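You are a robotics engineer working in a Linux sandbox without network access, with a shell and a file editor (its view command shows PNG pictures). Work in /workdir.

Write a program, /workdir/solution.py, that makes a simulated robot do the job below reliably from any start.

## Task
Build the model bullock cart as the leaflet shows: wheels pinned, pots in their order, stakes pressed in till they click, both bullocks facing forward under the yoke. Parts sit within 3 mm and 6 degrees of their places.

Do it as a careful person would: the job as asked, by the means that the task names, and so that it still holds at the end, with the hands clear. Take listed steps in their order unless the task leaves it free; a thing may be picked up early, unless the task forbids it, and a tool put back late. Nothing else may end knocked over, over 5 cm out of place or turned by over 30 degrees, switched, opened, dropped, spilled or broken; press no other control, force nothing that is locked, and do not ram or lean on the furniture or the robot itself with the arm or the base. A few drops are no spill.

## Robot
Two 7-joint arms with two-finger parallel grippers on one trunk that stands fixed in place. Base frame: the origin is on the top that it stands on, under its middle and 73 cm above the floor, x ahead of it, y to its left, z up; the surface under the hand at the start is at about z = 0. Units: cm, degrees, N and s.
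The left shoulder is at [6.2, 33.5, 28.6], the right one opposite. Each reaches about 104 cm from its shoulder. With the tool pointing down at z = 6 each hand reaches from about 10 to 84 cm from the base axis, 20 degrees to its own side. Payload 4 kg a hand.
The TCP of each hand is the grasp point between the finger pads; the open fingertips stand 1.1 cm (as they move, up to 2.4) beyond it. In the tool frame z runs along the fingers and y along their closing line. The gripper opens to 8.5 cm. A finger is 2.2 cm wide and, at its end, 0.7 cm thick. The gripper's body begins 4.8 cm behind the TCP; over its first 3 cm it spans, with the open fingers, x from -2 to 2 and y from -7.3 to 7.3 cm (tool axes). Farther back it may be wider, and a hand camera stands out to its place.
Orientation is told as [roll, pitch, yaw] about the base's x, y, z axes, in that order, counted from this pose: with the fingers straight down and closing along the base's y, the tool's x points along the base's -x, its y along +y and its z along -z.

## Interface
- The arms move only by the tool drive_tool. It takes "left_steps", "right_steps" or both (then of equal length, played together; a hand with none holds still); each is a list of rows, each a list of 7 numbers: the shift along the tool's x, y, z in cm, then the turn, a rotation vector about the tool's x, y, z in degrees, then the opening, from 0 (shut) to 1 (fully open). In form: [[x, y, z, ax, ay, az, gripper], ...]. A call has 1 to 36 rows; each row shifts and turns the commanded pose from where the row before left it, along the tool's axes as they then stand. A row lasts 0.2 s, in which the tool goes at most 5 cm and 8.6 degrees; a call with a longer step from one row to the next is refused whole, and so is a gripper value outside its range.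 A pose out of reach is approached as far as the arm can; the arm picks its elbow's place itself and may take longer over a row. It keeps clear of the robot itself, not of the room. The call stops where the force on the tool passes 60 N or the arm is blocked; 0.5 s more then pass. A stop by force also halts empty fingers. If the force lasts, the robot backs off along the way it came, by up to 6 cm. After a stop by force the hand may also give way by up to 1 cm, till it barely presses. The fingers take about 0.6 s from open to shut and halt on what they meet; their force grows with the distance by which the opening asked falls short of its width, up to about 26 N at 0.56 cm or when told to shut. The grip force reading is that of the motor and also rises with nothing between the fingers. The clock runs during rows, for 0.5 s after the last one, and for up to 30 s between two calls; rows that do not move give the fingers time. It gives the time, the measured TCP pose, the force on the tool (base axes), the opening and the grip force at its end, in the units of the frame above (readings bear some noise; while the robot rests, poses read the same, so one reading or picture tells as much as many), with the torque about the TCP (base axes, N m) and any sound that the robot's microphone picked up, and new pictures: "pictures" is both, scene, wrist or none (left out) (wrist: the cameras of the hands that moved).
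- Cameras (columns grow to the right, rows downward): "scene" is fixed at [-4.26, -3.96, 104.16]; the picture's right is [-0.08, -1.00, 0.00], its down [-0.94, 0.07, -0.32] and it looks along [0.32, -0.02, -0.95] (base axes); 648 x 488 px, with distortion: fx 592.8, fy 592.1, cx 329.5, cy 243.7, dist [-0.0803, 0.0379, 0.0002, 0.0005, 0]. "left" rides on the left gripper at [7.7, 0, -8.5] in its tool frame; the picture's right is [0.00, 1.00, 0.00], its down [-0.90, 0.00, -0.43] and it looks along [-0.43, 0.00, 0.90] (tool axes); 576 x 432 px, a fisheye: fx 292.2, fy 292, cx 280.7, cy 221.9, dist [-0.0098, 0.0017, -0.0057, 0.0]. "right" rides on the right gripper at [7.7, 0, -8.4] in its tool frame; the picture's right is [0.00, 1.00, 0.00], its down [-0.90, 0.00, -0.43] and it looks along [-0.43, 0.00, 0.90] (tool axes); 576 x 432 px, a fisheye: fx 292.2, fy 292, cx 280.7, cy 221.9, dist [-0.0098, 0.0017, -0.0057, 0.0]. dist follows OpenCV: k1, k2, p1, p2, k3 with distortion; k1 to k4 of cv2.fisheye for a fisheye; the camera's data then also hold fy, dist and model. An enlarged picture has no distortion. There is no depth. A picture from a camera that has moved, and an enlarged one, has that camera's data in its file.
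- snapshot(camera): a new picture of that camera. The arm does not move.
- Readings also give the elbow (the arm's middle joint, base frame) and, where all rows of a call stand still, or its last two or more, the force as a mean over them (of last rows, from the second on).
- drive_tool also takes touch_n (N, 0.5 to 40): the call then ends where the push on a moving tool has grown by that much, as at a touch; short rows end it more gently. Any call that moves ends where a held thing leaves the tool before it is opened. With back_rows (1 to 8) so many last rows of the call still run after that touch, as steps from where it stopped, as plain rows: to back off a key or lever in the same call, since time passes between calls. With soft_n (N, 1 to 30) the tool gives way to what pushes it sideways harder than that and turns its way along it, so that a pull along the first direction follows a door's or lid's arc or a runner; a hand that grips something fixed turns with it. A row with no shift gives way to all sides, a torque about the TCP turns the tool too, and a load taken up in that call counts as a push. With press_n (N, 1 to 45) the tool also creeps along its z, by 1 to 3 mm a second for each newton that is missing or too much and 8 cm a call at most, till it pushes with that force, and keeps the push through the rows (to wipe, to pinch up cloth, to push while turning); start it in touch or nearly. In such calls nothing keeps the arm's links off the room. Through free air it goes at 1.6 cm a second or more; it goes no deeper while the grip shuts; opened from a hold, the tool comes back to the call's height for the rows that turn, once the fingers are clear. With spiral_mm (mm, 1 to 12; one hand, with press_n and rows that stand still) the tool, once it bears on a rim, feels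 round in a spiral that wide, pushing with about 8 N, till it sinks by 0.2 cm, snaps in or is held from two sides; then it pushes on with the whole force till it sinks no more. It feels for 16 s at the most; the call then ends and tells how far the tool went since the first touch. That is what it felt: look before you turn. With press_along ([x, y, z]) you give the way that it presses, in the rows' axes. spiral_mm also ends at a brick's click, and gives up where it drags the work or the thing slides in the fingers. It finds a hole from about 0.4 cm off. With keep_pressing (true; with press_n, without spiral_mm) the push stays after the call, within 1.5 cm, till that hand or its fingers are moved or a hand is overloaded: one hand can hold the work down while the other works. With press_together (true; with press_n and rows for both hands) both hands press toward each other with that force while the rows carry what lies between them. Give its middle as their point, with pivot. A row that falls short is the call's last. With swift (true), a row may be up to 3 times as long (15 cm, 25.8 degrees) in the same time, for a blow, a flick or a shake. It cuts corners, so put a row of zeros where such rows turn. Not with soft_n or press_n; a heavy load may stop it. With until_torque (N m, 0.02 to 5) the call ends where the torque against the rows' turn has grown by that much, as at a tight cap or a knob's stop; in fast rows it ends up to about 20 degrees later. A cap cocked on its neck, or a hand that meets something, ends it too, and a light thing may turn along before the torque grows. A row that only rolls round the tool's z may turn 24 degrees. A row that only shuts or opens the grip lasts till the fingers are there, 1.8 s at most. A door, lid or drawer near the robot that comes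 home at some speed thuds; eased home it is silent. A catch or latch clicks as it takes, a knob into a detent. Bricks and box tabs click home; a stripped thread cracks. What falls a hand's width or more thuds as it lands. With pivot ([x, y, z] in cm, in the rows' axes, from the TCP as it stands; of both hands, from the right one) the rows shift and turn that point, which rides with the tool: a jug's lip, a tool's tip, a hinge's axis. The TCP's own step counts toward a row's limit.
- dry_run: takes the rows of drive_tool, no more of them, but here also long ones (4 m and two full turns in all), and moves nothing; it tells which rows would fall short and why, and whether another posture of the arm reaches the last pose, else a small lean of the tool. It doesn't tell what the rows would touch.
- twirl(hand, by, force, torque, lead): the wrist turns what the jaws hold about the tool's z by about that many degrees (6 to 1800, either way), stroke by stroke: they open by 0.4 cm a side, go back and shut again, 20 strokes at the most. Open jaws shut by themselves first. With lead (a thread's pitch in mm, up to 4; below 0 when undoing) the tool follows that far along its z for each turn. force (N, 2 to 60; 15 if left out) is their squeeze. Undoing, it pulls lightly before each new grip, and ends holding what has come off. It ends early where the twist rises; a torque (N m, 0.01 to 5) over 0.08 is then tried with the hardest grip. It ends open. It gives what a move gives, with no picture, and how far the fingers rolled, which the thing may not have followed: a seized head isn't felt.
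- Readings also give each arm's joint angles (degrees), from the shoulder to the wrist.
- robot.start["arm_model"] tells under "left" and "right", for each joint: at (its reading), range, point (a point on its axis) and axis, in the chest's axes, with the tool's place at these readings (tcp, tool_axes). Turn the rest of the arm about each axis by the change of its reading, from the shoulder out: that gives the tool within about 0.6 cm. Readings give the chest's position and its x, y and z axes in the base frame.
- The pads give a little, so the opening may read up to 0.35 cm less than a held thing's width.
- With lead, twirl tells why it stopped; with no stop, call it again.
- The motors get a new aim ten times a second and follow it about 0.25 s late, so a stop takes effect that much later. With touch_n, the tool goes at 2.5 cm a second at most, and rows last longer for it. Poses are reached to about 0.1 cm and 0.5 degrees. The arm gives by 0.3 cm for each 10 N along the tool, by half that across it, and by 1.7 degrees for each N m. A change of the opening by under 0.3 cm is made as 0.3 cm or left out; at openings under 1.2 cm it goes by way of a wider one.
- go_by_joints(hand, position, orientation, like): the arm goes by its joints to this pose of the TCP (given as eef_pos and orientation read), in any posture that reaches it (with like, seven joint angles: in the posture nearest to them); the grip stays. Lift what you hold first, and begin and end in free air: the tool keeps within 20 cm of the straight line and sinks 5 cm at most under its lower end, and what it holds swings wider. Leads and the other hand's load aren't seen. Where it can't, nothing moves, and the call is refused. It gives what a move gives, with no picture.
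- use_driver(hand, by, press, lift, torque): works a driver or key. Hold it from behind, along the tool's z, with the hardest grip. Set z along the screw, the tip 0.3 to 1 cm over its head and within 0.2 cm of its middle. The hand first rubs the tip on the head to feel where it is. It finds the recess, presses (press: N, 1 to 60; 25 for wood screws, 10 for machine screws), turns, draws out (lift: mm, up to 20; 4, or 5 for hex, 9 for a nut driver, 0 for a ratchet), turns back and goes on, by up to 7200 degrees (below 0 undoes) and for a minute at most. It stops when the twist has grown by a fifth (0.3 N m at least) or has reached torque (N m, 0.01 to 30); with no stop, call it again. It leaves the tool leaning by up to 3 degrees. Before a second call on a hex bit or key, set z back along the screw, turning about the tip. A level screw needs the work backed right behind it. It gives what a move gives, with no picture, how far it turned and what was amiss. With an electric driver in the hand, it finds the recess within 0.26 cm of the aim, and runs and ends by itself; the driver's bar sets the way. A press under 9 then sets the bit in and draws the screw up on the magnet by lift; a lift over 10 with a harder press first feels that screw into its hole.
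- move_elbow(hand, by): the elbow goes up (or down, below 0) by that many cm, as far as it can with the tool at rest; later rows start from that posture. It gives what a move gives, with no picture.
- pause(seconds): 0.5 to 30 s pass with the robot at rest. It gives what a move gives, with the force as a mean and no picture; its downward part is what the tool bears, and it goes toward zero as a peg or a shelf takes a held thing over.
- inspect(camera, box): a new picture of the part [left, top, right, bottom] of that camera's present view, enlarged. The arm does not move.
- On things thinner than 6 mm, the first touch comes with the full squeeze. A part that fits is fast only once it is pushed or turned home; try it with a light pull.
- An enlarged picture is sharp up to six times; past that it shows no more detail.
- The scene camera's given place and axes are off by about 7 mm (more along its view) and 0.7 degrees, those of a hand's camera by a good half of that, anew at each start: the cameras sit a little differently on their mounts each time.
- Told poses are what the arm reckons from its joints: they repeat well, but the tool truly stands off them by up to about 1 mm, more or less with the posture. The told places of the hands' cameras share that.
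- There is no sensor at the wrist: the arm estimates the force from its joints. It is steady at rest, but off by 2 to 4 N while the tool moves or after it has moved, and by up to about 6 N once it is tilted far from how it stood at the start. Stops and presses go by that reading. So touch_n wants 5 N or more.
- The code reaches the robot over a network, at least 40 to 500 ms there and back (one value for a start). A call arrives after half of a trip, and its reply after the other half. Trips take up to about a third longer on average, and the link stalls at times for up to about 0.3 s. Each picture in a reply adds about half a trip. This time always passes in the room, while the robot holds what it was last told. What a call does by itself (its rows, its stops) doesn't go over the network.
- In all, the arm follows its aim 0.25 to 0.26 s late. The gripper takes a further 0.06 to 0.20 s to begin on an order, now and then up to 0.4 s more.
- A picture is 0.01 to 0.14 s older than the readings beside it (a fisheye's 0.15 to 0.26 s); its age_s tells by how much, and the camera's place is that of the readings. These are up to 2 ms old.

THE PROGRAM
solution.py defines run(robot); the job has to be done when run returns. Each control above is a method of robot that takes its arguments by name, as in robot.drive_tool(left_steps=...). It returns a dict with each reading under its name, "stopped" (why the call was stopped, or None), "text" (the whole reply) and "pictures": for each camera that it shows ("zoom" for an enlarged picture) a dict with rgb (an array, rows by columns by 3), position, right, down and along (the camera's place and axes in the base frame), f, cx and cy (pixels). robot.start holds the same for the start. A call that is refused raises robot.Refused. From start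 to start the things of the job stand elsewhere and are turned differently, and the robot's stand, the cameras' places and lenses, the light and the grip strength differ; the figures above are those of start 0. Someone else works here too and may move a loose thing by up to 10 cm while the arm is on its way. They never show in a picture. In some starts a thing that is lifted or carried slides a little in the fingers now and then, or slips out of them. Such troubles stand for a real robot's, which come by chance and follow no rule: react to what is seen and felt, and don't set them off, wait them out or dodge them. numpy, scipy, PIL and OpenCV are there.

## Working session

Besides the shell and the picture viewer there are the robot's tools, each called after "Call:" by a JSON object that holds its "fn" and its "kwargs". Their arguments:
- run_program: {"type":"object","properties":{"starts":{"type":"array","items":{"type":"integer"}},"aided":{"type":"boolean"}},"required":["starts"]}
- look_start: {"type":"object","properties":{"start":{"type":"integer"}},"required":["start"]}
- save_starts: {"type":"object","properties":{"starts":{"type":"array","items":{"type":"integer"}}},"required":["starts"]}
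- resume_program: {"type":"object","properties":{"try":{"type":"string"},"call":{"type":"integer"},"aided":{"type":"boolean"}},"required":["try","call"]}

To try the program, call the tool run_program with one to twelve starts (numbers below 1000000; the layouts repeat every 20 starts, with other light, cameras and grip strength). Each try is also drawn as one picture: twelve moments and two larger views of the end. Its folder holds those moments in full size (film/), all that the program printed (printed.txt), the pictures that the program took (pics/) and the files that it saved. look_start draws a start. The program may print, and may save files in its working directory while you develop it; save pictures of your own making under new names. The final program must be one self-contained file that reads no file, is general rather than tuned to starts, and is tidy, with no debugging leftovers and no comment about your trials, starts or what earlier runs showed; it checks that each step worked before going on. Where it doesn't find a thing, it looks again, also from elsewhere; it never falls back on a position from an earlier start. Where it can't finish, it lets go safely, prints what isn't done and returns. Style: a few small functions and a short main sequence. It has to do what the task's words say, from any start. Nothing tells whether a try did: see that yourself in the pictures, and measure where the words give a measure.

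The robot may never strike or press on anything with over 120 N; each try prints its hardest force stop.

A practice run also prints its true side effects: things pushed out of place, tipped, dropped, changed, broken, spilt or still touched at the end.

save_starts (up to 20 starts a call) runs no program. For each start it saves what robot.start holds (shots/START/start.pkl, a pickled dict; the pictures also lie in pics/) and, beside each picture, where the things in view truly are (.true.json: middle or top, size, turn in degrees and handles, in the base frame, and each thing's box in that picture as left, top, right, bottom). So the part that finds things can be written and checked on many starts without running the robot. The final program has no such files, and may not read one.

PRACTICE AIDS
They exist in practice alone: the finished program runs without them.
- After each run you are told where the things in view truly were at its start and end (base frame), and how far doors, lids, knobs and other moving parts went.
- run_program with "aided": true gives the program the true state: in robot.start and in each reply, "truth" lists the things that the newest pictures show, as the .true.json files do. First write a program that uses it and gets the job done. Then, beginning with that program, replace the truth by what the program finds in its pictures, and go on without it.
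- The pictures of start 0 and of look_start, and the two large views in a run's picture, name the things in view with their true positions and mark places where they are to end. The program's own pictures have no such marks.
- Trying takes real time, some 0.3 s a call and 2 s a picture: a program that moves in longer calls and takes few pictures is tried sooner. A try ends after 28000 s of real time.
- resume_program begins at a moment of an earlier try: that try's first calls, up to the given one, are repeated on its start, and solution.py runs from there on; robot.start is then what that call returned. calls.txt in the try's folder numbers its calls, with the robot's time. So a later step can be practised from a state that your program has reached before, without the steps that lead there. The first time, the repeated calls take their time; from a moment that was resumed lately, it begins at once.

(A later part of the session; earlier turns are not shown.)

```bash
cd /workdir; cat src/g_arm.py src/h_plan.py
```

```text
# ---------------------------------------------------------------- the arms

MOUNT = frame((7.7, 0, -8.45), np.array([[0, 1, 0], [-0.903, 0, -0.4296], [-0.4296, 0, 0.903]]).T)
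FULL_WIDTH = 8.5


class Arm:
    """The chain of one arm's joints, to tell what it can reach and in what posture."""

    def __init__(self, start, side):
        model = start["arm_model"][side]
        self.chest = frame(start["chest position"], np.array(start["chest axes"]).T)
        self.at, self.points, self.axes = np.array(model["at"]), np.array(model["point"]), unit(np.array(model["axis"]))
        self.tool = frame(model["tcp"], Rotation.from_matrix(np.array(model["tool_axes"]).T).as_matrix())
        self.low, self.high = np.array(model["range"]).T + np.array([[7, 7, 7, 18, 7, 7, 7], [-7, -7, -7, -4, -7, -7, -7]])
        self.shoulder = placed(self.chest, self.points[1])
        self.wrist_length = np.linalg.norm(self.points[5] - model["tcp"])

    def forward(self, angles):
        """The tool's pose, and how it moves for a degree of each joint."""
        pose, points, axes = self.chest, [], []
        turns = Rotation.from_rotvec(self.axes * (angles - self.at)[:, None], degrees=True).as_matrix()
        for point, axis, turned in zip(self.points, self.axes, turns):
            points.append(placed(pose, point))
            axes.append(pose[:3, :3] @ axis)
            pose = pose @ frame(point - turned @ point, turned)
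        pose = pose @ self.tool
        return pose, np.vstack([np.radians(np.cross(axes, pose[:3, 3] - points)).T, np.transpose(axes)])

    def posture(self, goal):
        """Joint angles with the elbow up that reach the goal, or None."""
        reach = goal[:3, 3] - self.wrist_length * goal[:3, 2] - self.shoulder
        if not 25.5 < np.linalg.norm(reach) < 72.5:
            return None
        heading = np.degrees(np.arctan2(reach[1], reach[0])) * np.sign(self.axes[0, 2])
        angles = np.array([heading, 20.0, 0, 110, 0, 50, 0])
        for count in range(60):
            pose, jacobian = self.forward(angles)
            error = step_between(pose, goal)
            if count > 8 and np.abs(error).max() < 0.1:
                return angles
            free = np.ones(7)
            for _ in range(2):
                solver = np.linalg.pinv(jacobian * free, 1e-3)
                settle = np.array([0, 0, -0.5 * angles[2], 0, 0, 0, 0]) * free * (count < 30)
                change = solver @ error + settle - solver @ (jacobian @ settle)
                free = 1.0 - (((angles <= self.low) & (change < 0)) | ((angles >= self.high) & (change > 0)))
            angles = angles + change * min(1, 25 / max(np.abs(change).max(), 1e-9))
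            if count < 12:
                angles[6] = (angles[6] + 180) % 360 - 180
            angles = np.clip(angles, self.low, self.high) if count >= 12 else angles
            if count == 8 and ((angles < self.low) | (angles > self.high)).any():
                angles[6] = np.clip(angles[6], self.low[6], self.high[6])
        return None


class Hand:
    """One arm with its gripper and camera. Both hands share the latest readings."""

    def __init__(self, robot, side, readings):
        self.robot, self.side, self.readings = robot, side, readings
        self.arm, self.sign = Arm(robot.start, side), 1 if side == "left" else -1
        self.mount, self.tint = MOUNT, np.ones(3)
        self.opening, self.heard = FULL_WIDTH, ""
        self.load, self.span = None, 0.0                # the held thing, placed in the tool's frame, and its width
        self.origin = None                              # where the tool took it
        self.goal, self.mishaps = None, []              # where it was last sent, and where something went wrong
        self.border = 0.0                               # the y at which its own side of the table ends

    @property
    def pose(self):
        axes = Rotation.from_euler("xyz", self.readings[self.side + "_orientation"], degrees=True).as_matrix()
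        return frame(self.readings[self.side + "_eef_pos"], axes) @ FINGERS_DOWN

    @property
    def width(self):
        return self.readings[self.side + "_width"]

    @property
    def angles(self):
        return np.array(self.readings[self.side + "_joint angles"])

    @property
    def push(self):
        """How hard the tool bears down."""
        return self.readings[self.side + "_ft_force"][2]

    @property
    def held(self):
        return replace(self.load, pose=self.pose @ self.load.pose)

    @property
    def blocks(self):
        return hand_blocks(self.pose, self.width) + (self.held.blocks if self.load else [])

    def order(self, control, **arguments):
        """Calls a control and makes sure that a held thing is still there. Returns why it was stopped, if so."""
        try:
            reply = getattr(self.robot, control)(**arguments)
        except self.robot.Refused as refusal:
            raise Trouble(f"the {self.side} arm refused a move: {refusal}") from None
        self.readings.update(reply)
        self.heard += " ".join(line for line in reply["text"].splitlines() if line.startswith("heard"))
        if self.load and self.width < max(self.span - 0.5, self.span / 2):
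            name = self.load.kind.name
            self.load, self.span = self.load if self.width > 0.2 else None, self.width
            raise Trouble(f"the {name} slipped from the {self.side} hand's grip")
        return reply["stopped"]

    def follow(self, poses, **options):
        """Drives through the poses, one a row. Returns whether a touch that was asked for ended it."""
        rows = [[*map(float, step_between(np.eye(4), inverse(last) @ pose)), float(min(self.opening / FULL_WIDTH, 1))]
                for last, pose in zip([self.pose] + poses, poses)]
        for first in range(0, len(rows), 36):
            stopped = self.order("drive_tool", **{self.side + "_steps": rows[first:first + 36]}, **options)
            if stopped and not options:
                raise Trouble(f"the {self.side} hand was stopped: {stopped}")
            if stopped:
                return True
        return False

    def move(self, *goals, stride=3.0, **options):
        """Drives in straight lines through the goals, by stride cm a row at most."""
        poses = []
        for last, goal in zip((self.pose, *goals), goals):
            step = step_between(last, goal)
            count = int(max(np.linalg.norm(step[:3]) / stride, np.linalg.norm(step[3:]) / 7.5)) + 1
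            poses += [nudged(last, step * (k + 1) / count) for k in range(count)]
        return self.follow(poses, **options)

    def swing(self, goal):
        """Goes to the goal by the joints, into the posture with the elbow up."""
        orientation = Rotation.from_matrix((goal @ FINGERS_DOWN)[:3, :3]).as_euler("xyz", degrees=True)
        self.order("go_by_joints", hand=self.side, position=goal[:3, 3].tolist(), orientation=orientation.tolist(),
                   like=self.arm.posture(goal).tolist())

    def open_to(self, width):
        self.opening = width
        self.follow([self.pose])

    def look(self, points=None):
        """A picture from the hand's camera: all that it sees, or enlarged around the points."""
        if points is None:
            picture = self.robot.snapshot(camera=self.side)["pictures"][self.side]
        else:
            whole = View(self.robot.start["pictures"][self.side], self.pose, self.mount)
            pixels = whole.project(points)
            half = np.clip(np.ptp(pixels, axis=0).max() / 2 + 12, 48, 200)
            middle = np.clip((pixels.min(0) + pixels.max(0)) / 2, half, whole.size - half)
            part = np.r_[middle - half, middle + half].astype(int).tolist()
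            picture = self.robot.inspect(camera=self.side, box=part)["pictures"]["zoom"]
        return View(picture, self.pose, self.mount, self.width, self.tint)


# ---------------------------------------------------------------- planning

ROOM = [column(5, 0, top).at(shift(x, y)) for x, y, top in ((6.2, 33.5, 35), (6.2, -33.5, 35), (0, 0, 100))]
ROOM += box((-20, 120), (-99, 99), (-5, 0)).blocks
PLAY, RELEASE = 1.3, 0.8                                # how much wider than a thing the jaws open to take and to leave it
NOTHING = np.zeros((0, 3))


@dataclass(eq=False)
class Grip:
    """A way to hold a thing."""
    pose: np.ndarray                                    # of the tool, in the thing's frame
    width: float
    price: float = 0.0
    slant: bool = False                                 # whether the hand comes in along its fingers, not from above

    def backed(self, tool, gap):
        return tool @ shift(z=-gap) if self.slant else shift(z=gap) @ tool

    def turned(self, twin):
        return replace(self, pose=twin @ self.pose)


@dataclass
class Way:
    """A hand and a grip for a task, with the price of using them."""
    price: float = np.inf
    hand: Hand = None
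    grip: Grip = None


def cheapest(ways):
    return min(ways, key=lambda way: way.price, default=Way())


@lru_cache(None)
def hand_points(width):
    """Points all over the hand at this opening, and the room that each of them wants."""
    blocks = hand_blocks(np.eye(4), width)
    points = [block.corners for block in blocks]
    for block in blocks:
        for a, b in itertools.combinations(block.corners, 2):
            points.append(np.linspace(a, b, int(np.linalg.norm(b - a) / 0.3) + 2))
    points = np.vstack(points)
    behind = fingertip_z(width) - points[:, 2]
    cell = np.select([behind < 4, behind < 11], [0.45, 1.0], 2.5)[:, None]
    keep = np.unique(np.c_[np.floor(points / cell), cell], axis=0, return_index=True)[1]
    return points[keep], 0.08 + 0.06 * behind[keep]


def clearance(points, wants, blocks):
    """The least room that the points have to spare, up to 1 cm."""
    gaps = cdist([block.middle for block in blocks], points) - [[block.radius] for block in blocks] - wants
    near = [(block, np.flatnonzero(row < 1)) for block, row in zip(blocks, gaps) if row.min() < 1]
    return min([1.0] + [(block.distance(points[which]) - wants[which]).min() for block, which in near])


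def hand_clearance(tool, width, blocks):
    points, wants = hand_points(round(width, 1))
    return clearance(placed(tool, points), wants, blocks)


def strain(hand, tool):
    """A rough price of a tool pose: for its tilt, its reach, a camera facing the shoulder, and mishaps nearby."""
    outward = tool[:3, 3] - hand.arm.wrist_length * tool[:3, 2] - hand.arm.shoulder
    reach = np.linalg.norm(outward)
    twist = angle_between(tool[:3, 0] * [1, 1, 0], outward * [1, 1, 0])
    excess = np.array([(29 - reach) / 3, (reach - 55) / 20, ((hand.border - tool[1, 3]) * hand.sign - 14) / 9]).clip(0)
    mishaps = sum(alike(tool, pose, 6) for pose in hand.mishaps)
    return (angle_between(tool[:3, 2], -Z) / 35) ** 2 + (twist / 170) ** 4 + excess @ excess + mishaps


def stance(hand, tools, stations, blocks):
    """The price and the index of the best of these tool poses, or (inf, None).

    stations(tool) lists where the hand must be free: (pose, opening, points that its camera should see from there).
    The arm must reach the first and the last."""
    best = (np.inf, None)
    for price, k in sorted((strain(hand, tool), k) for k, tool in enumerate(tools)):
        if price >= min(best[0], 9):
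            break
        stops, spare = stations(tools[k]), 1.0
        for pose, width, _ in stops:
            spare = min(spare, hand_clearance(pose, width, blocks)) if spare > 0 else spare
        if spare > 0:
            price += 3 * max(0.2 - spare, 0) + 2.5 * sum(hidden(watched, (pose @ hand.mount)[:3, 3], blocks).mean()
                                                         for pose, _, watched in stops if len(watched))
            if price < best[0] and all(hand.arm.posture(stops[end][0]) is not None for end in (0, -1)):
                best = (price, k)
    return best


@lru_cache
def grips(kind, rescue=False):
    """The grips that suit a kind of thing, cheapest first."""
    found = []
    leans = range(-180, 180, 15) if rescue else range(-60, 61, 15)
    for (rank, (place, width)), side, lean, bite, aside in itertools.product(
            enumerate(kind.rescues if rescue else kind.pinches), (0,) if kind.round else (0, 180), leans,
            (1.0, 0.7, 0.45), (0,) if rescue else (0, -0.5, 0.5)):
        pose = place @ turn(Z, side) @ turn(Y, lean) @ shift(aside, 0, bite - fingertip_z(width))
        price = 0.6 * (1 - bite + abs(aside)) + (0.2 * rank if rescue else 0.7 * rank + (lean / 60) ** 2)
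        if hand_clearance(pose, width + RELEASE, kind.shape.blocks) > 0:
            found.append(Grip(pose, width, price, rescue))
    return sorted(found, key=lambda grip: grip.price)


def taking(hand, thing, grip, blocks, twins=None):
    """The best way to take a thing with this grip or one of its twins."""
    coat, twins = thing.coat[::3, :3], twins or thing.kind.twins

    def stations(tool):
        return [(tool, grip.width + PLAY, NOTHING), (tool, grip.width + RELEASE, NOTHING),
                (grip.backed(tool, 2), grip.width + PLAY, NOTHING), (grip.backed(tool, 5), grip.width + PLAY, coat)]

    price, k = stance(hand, [thing.pose @ twin @ grip.pose for twin in twins], stations,
                      blocks + thing.extra.at(thing.pose).blocks)
    return Way(price + grip.price, hand, grip.turned(twins[k or 0]))


def setting(hand, kind, home, grip, blocks):
    """The best way to bring a thing that is held with this grip to its home pose; the grip comes back as a twin."""
    start, coat = shift(*home[:3, 2] * (kind.entry + 0.5)), placed(home, kind.coat[::3, :3])
    free = coat[~inside(coat, blocks)]

    def stations(tool):
        return [(tool, grip.width, NOTHING), (tool, grip.width + RELEASE, free),
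                (shift(z=3) @ tool, grip.width + RELEASE, NOTHING), ((tool + start @ tool) / 2, grip.width, NOTHING),
                (shift(z=4) @ start @ tool, grip.width, NOTHING), (start @ tool, grip.width, placed(start, free))]

    price, k = stance(hand, [home @ twin @ grip.pose for twin in kind.twins], stations, blocks)
    return Way(price, hand, grip.turned(kind.twins[k or 0]))


def direct_way(hands, thing, home, blocks):
    """The cheapest way to bring a thing home in one grip."""
    best = Way()
    for grip, hand in itertools.product(grips(thing.kind), hands):
        if grip.price + 0.3 < best.price:
            way = taking(hand, thing, grip, blocks)
            if way.price < best.price:
                way.price += setting(hand, thing.kind, home, grip, blocks).price
                best = cheapest([best, way])
    return best


def apart(held, grip):
    """Whether one hand can come in with the grip while the other holds the thing, and that one then draw back."""
    return 40 < angle_between(held.pose[:3, 2], grip.pose[:3, 2]) < 140 and all(
        hand_clearance(mover.pose @ shift(z=-gap), mover.width + play, hand_blocks(other.pose, other.width)) > 0.05
        for mover, other, play in ((grip, held, PLAY), (held, grip, RELEASE)) for gap in (0, 2.5))


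def meetings(giver, held, grip):
    """Poses of a thing at which the hand that holds it and the one that takes it slant down from their own sides."""
    down, across = (unit(held.pose[:3, 2] + sign * grip.pose[:3, 2]) for sign in (1, -1))
    axes = np.array([giver.sign * X, -giver.sign * Y, -Z]).T @ np.array([np.cross(across, down), across, down])
    return [shift(x, 0, z) @ turn(Z, heading) @ frame(axes=axes)
            for z in (17, 22, 28) for x in (26, 32) for heading in (0, -20, 20)]


def handover(giver, taker, kind, held, home, blocks):
    """How the other hand can take a held thing over and bring it home: its way, and the thing's pose meanwhile."""
    best, place = Way(), None
    for grip in grips(kind):
        if grip.price >= best.price - 4:
            break
        twins = [twin for twin in kind.twins[::1 + 2 * kind.round] if apart(held, grip.turned(twin))]
        price = setting(taker, kind, home, grip, blocks).price if twins else np.inf
        options = [(strain(giver, pose @ held.pose) + strain(taker, pose @ twin @ grip.pose) + pose[2, 3] / 30, pose, twin)
                   for twin in twins if price < np.inf for pose in meetings(giver, held, grip.turned(twin))]
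        for _, pose, twin in sorted(options, key=lambda option: option[0])[:12]:
            tool = pose @ held.pose
            way = taking(taker, Thing(kind, pose), replace(grip, slant=True), blocks + hand_blocks(tool, held.width), [twin])
            way.price += price + stance(giver, [tool], lambda at: [(at @ shift(z=-gap), held.width + RELEASE, NOTHING)
                                                                   for gap in (0, 5)], blocks)[0]
            if way.price < best.price:
                best, place = way, pose
    return best, place


def rescue_way(hands, thing, home, blocks):
    """The cheapest way to lift a thing so that the other hand can take it over and bring it home."""
    kind, tried = thing.kind, []
    ways = [taking(hand, thing, grip, blocks) for grip in grips(kind, True) + grips(kind) for hand in hands]
    for way in sorted((way for way in ways if way.price < np.inf), key=lambda way: way.price):
        if not any(other.hand is way.hand and alike(other.grip.pose, way.grip.pose, 0.5) for other in tried):
            tried.append(way)
            if handover(way.hand, hands[way.hand is hands[0]], kind, way.grip, home, blocks)[1] is not None:
                return way
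    return Way()


def route(hand, goal, blocks, floor):
    """Poses from over the hand to over the goal: the joints turn evenly, and all stays clear and above the floor."""
    posture = hand.arm.posture(goal)
    if posture is None:
        raise Trouble(f"the {hand.side} hand cannot reach {goal[:3, 3].round(1)}")
    distance = np.linalg.norm(goal[:3, 3] - hand.pose[:3, 3])
    shares = np.linspace(0, 1, int(max(np.abs(posture - hand.angles).max() / 7, distance / 2.4)) + 2)
    path = [hand.arm.forward(hand.angles + (posture - hand.angles) * share)[0] for share in shares]
    first, last = step_between(path[0], hand.pose), step_between(path[-1], goal)
    path = [nudged(pose, first + (last - first) * share) for pose, share in zip(path, shares)]
    points = np.vstack([hand_points(round(width, 1))[0] for width in (hand.width, hand.span if hand.load else hand.opening)]
                       + [placed(hand.load.pose, hand.load.kind.shape.points[::5]) if hand.load else NOTHING])
    lifts = []
    for pose in path:
        cloud = placed(pose, points)
        heights = max(floor - cloud[:, 2].min(), 0) + np.arange(0, 26, 1.0)
        lifts.append(next((lift for lift in heights if clearance(cloud + lift * Z, np.full(len(cloud), 1.2), blocks) > 0), None))
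    if None in lifts:
        raise Trouble(f"the {hand.side} hand has no free way to {goal[:3, 3].round(1)}")
    return [shift(z=lift) @ pose for lift, pose in zip(maximum_filter(lifts, 5), path)]
```

```bash
cd /workdir; cat src/e_view.py src/f_find.py src/a_head.py
```

```text
# ---------------------------------------------------------------- pictures

class View:
    """One picture from a hand's camera, with the tool's pose and the jaws' width at that moment."""

    def __init__(self, picture, tool, mount, width=0.0, tint=np.ones(3)):
        self.picture, self.tool, self.width, self.tint = picture, tool, width, tint
        self.pose = tool @ mount
        self.rgb = np.asarray(picture["rgb"], np.float32)
        self.focal = np.array([picture["f"], picture.get("fy", picture["f"])])
        self.centre = np.array([picture["cx"], picture["cy"]])
        self.bend = np.asarray(picture["dist"], float) if picture.get("model") == "fisheye" else None
        self.size = np.array(self.rgb.shape[1::-1])

    @cached_property
    def paints(self):
        """For each paint, how surely each pixel shows it; in place of "plain", whether the pixel shows anything."""
        shades = cv2.GaussianBlur(self.rgb, (0, 0), 0.8) / np.float32(self.tint) + 0.05
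        chroma = np.log(shades[..., 0] / shades[..., 1]) + 1j * np.log(shades[..., 2] / shades[..., 1])
        hue, strength, lit = np.angle(chroma, deg=True), np.abs(chroma), np.clip(shades.max(2) / 0.15 - 1.7, 0, 1)
        maps = [lit * np.clip(2 - np.abs((hue - middle + 180) % 360 - 180) / tolerance * 1.4, 0, 1)
                * np.clip(strength / least * 1.5 - 1, 0, 1) for middle, tolerance, least in HUES.values()]
        return np.float32([lit, *maps])

    def pixels(self, points):
        """Where points given in the camera's own frame appear."""
        if self.bend is None:
            return points[..., :2] / np.maximum(points[..., 2:], 1e-3) * self.focal + self.centre
        off_axis = np.maximum(np.hypot(points[..., 0], points[..., 1]), 1e-9)
        angle = np.minimum(np.arctan2(off_axis, points[..., 2]), 1.5)
        bent = angle * np.polyval([*self.bend[::-1], 1], angle ** 2)
        return points[..., :2] * (bent / off_axis)[..., None] * self.focal + self.centre

    def project(self, points):
        return self.pixels(placed(inverse(self.pose), points))

    def rays(self, pixels):
        flat = (np.asarray(pixels, float).reshape(-1, 2) - self.centre) / self.focal
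        if self.bend is not None:
            flat = cv2.fisheye.undistortPoints(flat[:, None], np.eye(3), self.bend)[:, 0]
        return unit(np.c_[flat, np.ones(len(flat))]) @ self.pose[:3, :3].T

    def on_level(self, pixels, z):
        """The points at height z that the pixels show."""
        rays, eye = self.rays(pixels), self.pose[:3, 3]
        return eye + rays * (z - eye[2]) / np.minimum(rays[:, 2:], -1e-3)

    def shows(self, pixels, margin=3):
        inside = ((pixels > margin) & (pixels < self.size - 1 - margin)).all(-1)
        return inside if self.bend is None else inside & (np.linalg.norm(pixels - self.centre, axis=-1) < 305)


def sample(image, pixels, border=cv2.BORDER_REPLICATE):
    """The image between its pixels; pixels has the shape (rows, columns, 2)."""
    return cv2.remap(image, np.asarray(pixels, np.float32), None, cv2.INTER_LINEAR, borderMode=border)


def hidden(points, eye, blocks):
    result = np.zeros(len(points), bool)
    sight = unit(points - eye)
    for block in blocks:
        offset = block.middle - eye
        near = np.flatnonzero(~result & (offset @ offset - (sight @ offset) ** 2 < block.radius ** 2))
        if len(near):
            result[near] = block.hides(points[near], eye)
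    return result


class Outline:
    """The edge points of a shape that a view shows, with their pixels and the pixel directions across them."""

    def __init__(self, view, shape, pose, hiders=()):
        to_camera = inverse(view.pose) @ pose
        eye = inverse(to_camera)[:3, 3]
        sight = unit(eye - shape.points)
        facing_a, facing_b = (shape.side_a * sight).sum(1), (shape.side_b * sight).sum(1)
        rim = facing_a * facing_b < 0
        crease = (np.minimum(facing_a, facing_b) > 0.15) & ((shape.side_a * shape.side_b).sum(1) < 0.6)
        keep = np.flatnonzero((rim | crease) & (np.abs((shape.tangents * sight).sum(1)) < 0.93))
        keep = keep[view.shows(view.pixels(placed(to_camera, shape.points[keep])))]
        outward = unit(shape.side_a[keep] + shape.side_b[keep])
        lifted = shape.points[keep] + 0.04 * outward
        own, covered = hidden(lifted, eye, shape.blocks), hidden(placed(pose, lifted), view.pose[:3, 3], hiders)
        self.covered = shape.weights[keep] @ (covered & ~own & rim[keep] & (shape.paints[keep] > 0))
        keep, lifted = keep[~own & ~covered], lifted[~own & ~covered]
        self.view, self.points, self.rim = view, shape.points[keep], rim[keep]
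        self.paints, self.weights = shape.paints[keep], shape.weights[keep]
        local = placed(to_camera, self.points)
        self.pixels = view.pixels(local)
        self.along = unit(view.pixels(local + 0.02 * shape.tangents[keep] @ to_camera[:3, :3].T) - self.pixels)
        self.across = self.along[:, ::-1] * [1, -1]
        inward = ((view.pixels(placed(to_camera, lifted)) - self.pixels) * self.across).sum(1) < 0
        self.across[inward] *= -1
        self.scale = view.focal[0] / np.linalg.norm(local, axis=1)

    def find_edges(self, reach):
        """For each point, the four clearest picture edges within reach (cm): their offsets (pixels) and clarity."""
        span = int(np.clip(reach * np.median(self.scale), 3, 40)) + 3
        offsets = np.arange(-span, span + 0.1, 0.5)
        line = self.pixels[:, None] + offsets[:, None] * self.across[:, None]
        colours = sum(sample(self.view.rgb, line + k * self.along[:, None]) for k in (-1.2, 0, 1.2)) / 3
        slope = np.linalg.norm(gaussian_filter1d(colours, 1.6, axis=1, order=1), axis=2) * 2
        before, here, after = slope[:, :-2], slope[:, 1:-1], slope[:, 2:]
        peaks = np.where((here >= before) & (here > after), here, 0)
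        best = np.argsort(-peaks, axis=1)[:, :4]
        before, here, after, peaks = (np.take_along_axis(a, best, 1) for a in (before, here, after, peaks))
        self.found = offsets[1:-1][best] + 0.25 * (before - after) / np.minimum(before - 2 * here + after, -1e-6)
        self.clarity = peaks ** 2 / (peaks ** 2 + 6.0 ** 2 + (0.4 * peaks[:, :1]) ** 2)

    def contrast(self):
        """For each point of the painted silhouette, how well its paint fills the inside and stops at the edge."""
        chosen = np.flatnonzero(self.rim & (self.paints > 0))
        step = self.across[chosen] * np.maximum(0.2 * self.scale[chosen, None], 2)
        columns, rows = np.clip(self.pixels[chosen] + [-step, step], 0, self.view.size - 1).round().astype(int).T
        inside, outside = self.view.paints[self.paints[chosen, None], rows, columns].T
        return inside * (1 - 0.7 * outside), self.weights[chosen]

    def offsets(self, to_camera):
        """How far the points move across their edges when the shape stands at to_camera instead."""
        return ((self.view.pixels(placed(to_camera, self.points)) - self.pixels) * self.across).sum(1)

    def pull(self, offsets, slack):
        """The gap to the likeliest picture edge for each point, and how far it can be trusted."""
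        gaps = self.found - offsets[:, None]
        width = np.hypot(slack * self.scale, 0.6)[:, None]
        likely = self.clarity * np.exp(-0.5 * (gaps / width) ** 2)
        best = likely.argmax(1)[:, None]
        return np.take_along_axis(gaps, best, 1)[:, 0], np.take_along_axis(likely, best, 1)[:, 0]


def align(sights, relate, leeway, reach=0.25):
    """Finds the numbers x, each within about its leeway of zero, that lay shapes onto their pictures' edges.

    sights lists (view, shape, hiders); relate(x) gives for each the poses (of the camera, of the shape).
    Returns x and the share of edge points that agree."""
    leeway = np.asarray(leeway, float)
    x, agreement = np.zeros(len(leeway)), 0.0
    probes = np.vstack([np.zeros(len(x)), 1e-3 * np.eye(len(x))])
    for slack in (reach, reach / 2, min(reach / 4, 0.06), 0.025):
        outlines, used = [], []
        for k, ((view, shape, hiders), (camera, pose)) in enumerate(zip(sights, relate(x))):
            outline = Outline(view, shape, view.pose @ inverse(camera) @ pose, hiders)
            if len(outline.points) > 3:
                outline.find_edges(2 * slack)
                outlines.append(outline)
                used.append(k)
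        if not outlines:
            return x, 0.0
        moves = np.array([np.concatenate([o.offsets(inverse(pairs[k][0]) @ pairs[k][1]) for o, k in zip(outlines, used)])
                          for pairs in map(relate, x + probes)])
        slopes, start = (moves[1:] - moves[0]).T / 1e-3, x
        weights = np.concatenate([o.weights for o in outlines])
        noise = np.concatenate([np.hypot(0.04 * o.scale, 0.8) for o in outlines])
        ends = np.cumsum([len(o.points) for o in outlines])[:-1]
        for width in slack * np.array([1, 1, 0.8, 0.8, 0.6, 0.6]):
            pulls = [o.pull(part, width) for o, part in zip(outlines, np.split(slopes @ (x - start), ends))]
            gaps, trust = (np.concatenate(column) for column in zip(*pulls))
            weighted = slopes.T * (weights * trust / noise ** 2)
            information = weighted @ slopes + np.diag(leeway ** -2)
            x = x + np.linalg.solve(information, weighted @ gaps - x / leeway ** 2)
        agreement = weights @ np.minimum(trust / 0.4, 1) / weights.sum()
    return x, agreement


# ---------------------------------------------------------------- finding things

CELL, BORDER = 0.3, 110
FLOOR_PLAN = np.stack(np.meshgrid(np.arange(2, 68, CELL), np.arange(-70, 58, CELL), indexing="ij"), -1)
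GOOD = 0.25                                             # the least mark by which a thing counts as found
AT_REST, TUMBLED = (0.5, 0.5, 0.003, 0.2, 0.2, 8), (0.7, 0.7, 0.7, 15, 15, 12)          # leeways: x, y, z, turns


def hiders_for(view, blocks):
    return blocks + [block.at(view.tool) for block in gripper_shape(round(view.width, 1)).blocks]


def likeness(sights, poses):
    """How well a shape's paints fill its silhouette in its views, from 0 to 1."""
    if not sights[0][1].paints.any():
        return 1.0
    outlines = [Outline(view, shape, pose, hiders) for (view, shape, hiders), pose in zip(sights, poses)]
    marks, weights = (np.concatenate(column) for column in zip(*(outline.contrast() for outline in outlines)))
    return marks @ weights / (weights.sum() + 0.25 * sum(outline.covered for outline in outlines) + 3)


def fit(views, thing, blocks, leeway=AT_REST, reach=0.4):
    """Lays a thing's edges onto the views. Returns a mark from 0 to 1, and the thing where it fits."""
    sights = [(view, thing.shape, hiders_for(view, blocks)) for view in views]
    step, agreement = align(sights, lambda x: [(view.pose, nudged(thing.pose, x)) for view in views], leeway, reach)
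    step[3:] -= thing.kind.round * thing.pose[:3, 2] * (thing.pose[:3, 2] @ step[3:])
    pose = nudged(thing.pose, step)
    return agreement * likeness(sights, [pose] * len(views)), replace(thing, pose=pose)


def refit(views, thing, blocks, leeway):
    """The better of a near and a wide fit, for a thing that should be about where it was."""
    return max((fit(views, thing, blocks, leeway, reach) for reach in (0.15, 0.35)), key=lambda pair: pair[0])


def overlaps(thing, blocks):
    return inside(thing.coat[:, :3], blocks).mean() > 0.25


class Survey:
    """The paints that several views show, gathered level by level over the table."""

    def __init__(self, views):
        self.views = views
        self.pixels, self.layer = lru_cache(1)(self.pixels), lru_cache(150)(self.layer)

    def pixels(self, level):
        points = np.dstack([FLOOR_PLAN, np.full(FLOOR_PLAN.shape[:2], level * CELL)])
        return [np.float32(view.project(points)) for view in self.views]

    def layer(self, paint, level):
        painted, seen = (sum(sample(view.paints[k], pixels, cv2.BORDER_CONSTANT)
                             for view, pixels in zip(self.views, self.pixels(level))) for k in (paint, 0))
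        return np.pad(cv2.GaussianBlur(painted / (seen + 0.5), (0, 0), 0.6), BORDER)

    def hints(self, thing):
        """The likeliest places and headings for a thing that rests as this one does, each with a mark."""
        coat = thing.coat[np.argsort(thing.coat[:, 2])]
        middle = np.r_[(coat.min(0) + coat.max(0))[:2] / 2, 0]
        spread = np.linalg.norm(coat[:, :2] - middle[:2], axis=1).max()
        upright = thing.kind.round and abs(thing.pose[2, 2]) > 0.99
        headings = [0] if upright else np.linspace(0, 360, 2 * int(np.clip(6 * spread, 12, 60)), endpoint=False)
        layers = [self.layer(int(paint), round(z / CELL)) for z, paint in coat[:, 2:4]]
        rows, columns = FLOOR_PLAN.shape[:2]
        marks = np.zeros((len(headings), rows, columns), np.float32)
        for total, heading in zip(marks, headings):
            cells = np.round(placed(turn(Z, heading), coat[:, :3] - middle)[:, :2] / CELL).astype(int) + BORDER
            for layer, (i, j), weight in zip(layers, cells, coat[:, 4]):
                cv2.scaleAdd(layer[i:i + rows, j:j + columns], weight, total, total)
        peaks = np.argwhere((marks > 0.2) & (marks == maximum_filter(marks, (5, 7, 7), mode="wrap")))
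        return [(marks[h, i, j],
                 replace(thing, pose=shift(*FLOOR_PLAN[i, j]) @ turn(Z, headings[h]) @ shift(*-middle) @ thing.pose))
                for h, i, j in peaks[np.argsort(-marks[tuple(peaks.T)])[:60]]]

    def find(self, rests, count, blocks):
        """Up to so many things that rest in one of these ways and stand clear of the blocks."""
        hints = sorted((hint for rest in rests for hint in self.hints(rest)), key=lambda hint: -hint[0])
        free = [thing for _, thing in hints if not overlaps(thing, blocks)][:6 * count + 2 * len(rests)]
        fits = [fit(self.views, hint, blocks) for hint in free]
        if len(rests) > 1:
            fits += [(mark / 1.15, thing) for mark, thing in (fit(self.views, hint, blocks, TUMBLED, 0.6) for hint in free)]
        things = []
        for mark, thing in sorted(fits, key=lambda pair: -pair[0]):
            if mark > GOOD and len(things) < count and not overlaps(thing, blocks):
                things.append(thing)
                blocks = blocks + thing.blocks
        return things


def read_pot_order(view, leaflet):
    """The pots' paints from rear to front in the leaflet's plan, where they show as discs in line with the pole."""
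    step, pitch = 0.1, 18
    sheet = np.stack(np.meshgrid(np.arange(1.5, 10, step), np.arange(-20, 20, step), [0], indexing="ij"), -1)[:, :, 0]
    pixels = view.project(placed(leaflet.pose @ LEAFLET_SLOPE, sheet))
    shown = {paint: cv2.GaussianBlur(sample(view.paints[PAINTS.index(paint)], pixels, cv2.BORDER_CONSTANT), (0, 0), blur)
             for paint, blur in (*((paint, 3) for paint in POTS), ("green", 1))}
    marks = {order: max(np.min([np.roll(shown[paint], way * pitch * k, 1) for k, paint in enumerate((*order, "green"))],
                               axis=0).max() for way in SIDES) for order in itertools.permutations(POTS)}
    best, second = sorted(marks, key=marks.get, reverse=True)[:2]
    return best if marks[best] > 0.15 + 2 * marks[second] else None
"""Builds the model bullock cart with two arms, guided by the hand cameras. Units: cm, degrees, N."""
import itertools
from collections import Counter
from dataclasses import dataclass, field, replace
from functools import cached_property, lru_cache

import cv2
import numpy as np
from scipy.ndimage import gaussian_filter1d, maximum_filter
from scipy.spatial import ConvexHull
from scipy.spatial.distance import cdist
from scipy.spatial.transform import Rotation

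X, Y, Z = np.eye(3)


class Trouble(Exception):
    """A step did not work."""


# ---------------------------------------------------------------- poses (4 x 4 matrices)

def unit(v):
    return v / np.maximum(np.linalg.norm(v, axis=-1, keepdims=True), 1e-9)


def frame(position=(0, 0, 0), axes=np.eye(3)):
    pose = np.eye(4)
    pose[:3, :3], pose[:3, 3] = axes, position
    return pose


def shift(x=0.0, y=0.0, z=0.0):
    return frame((x, y, z))


def turn(axis, degrees):
    return frame(axes=Rotation.from_rotvec(np.radians(degrees) * np.asarray(axis)).as_matrix())


def inverse(pose):
    return frame(-pose[:3, :3].T @ pose[:3, 3], pose[:3, :3].T)


def placed(pose, points):
    return np.asarray(points) @ pose[:3, :3].T + pose[:3, 3]


def nudged(pose, step):
    """The pose shifted by step[:3] and turned about its own origin by step[3:], along the outer axes."""
    return frame(pose[:3, 3] + step[:3], Rotation.from_rotvec(step[3:], degrees=True).as_matrix() @ pose[:3, :3])


def step_between(a, b):
    """The step that nudges pose a into pose b."""
    return np.r_[b[:3, 3] - a[:3, 3], Rotation.from_matrix(b[:3, :3] @ a[:3, :3].T).as_rotvec(degrees=True)]


def alike(a, b, distance):
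    """Whether two poses lie within this distance and eight degrees of each other."""
    return np.linalg.norm(a[:3, 3] - b[:3, 3]) < distance and np.trace(a[:3, :3].T @ b[:3, :3]) > 2.98


def angle_between(u, v):
    return np.degrees(np.arccos(np.clip(unit(u) @ unit(v), -1, 1)))


FINGERS_DOWN = turn(Y, 180)
```

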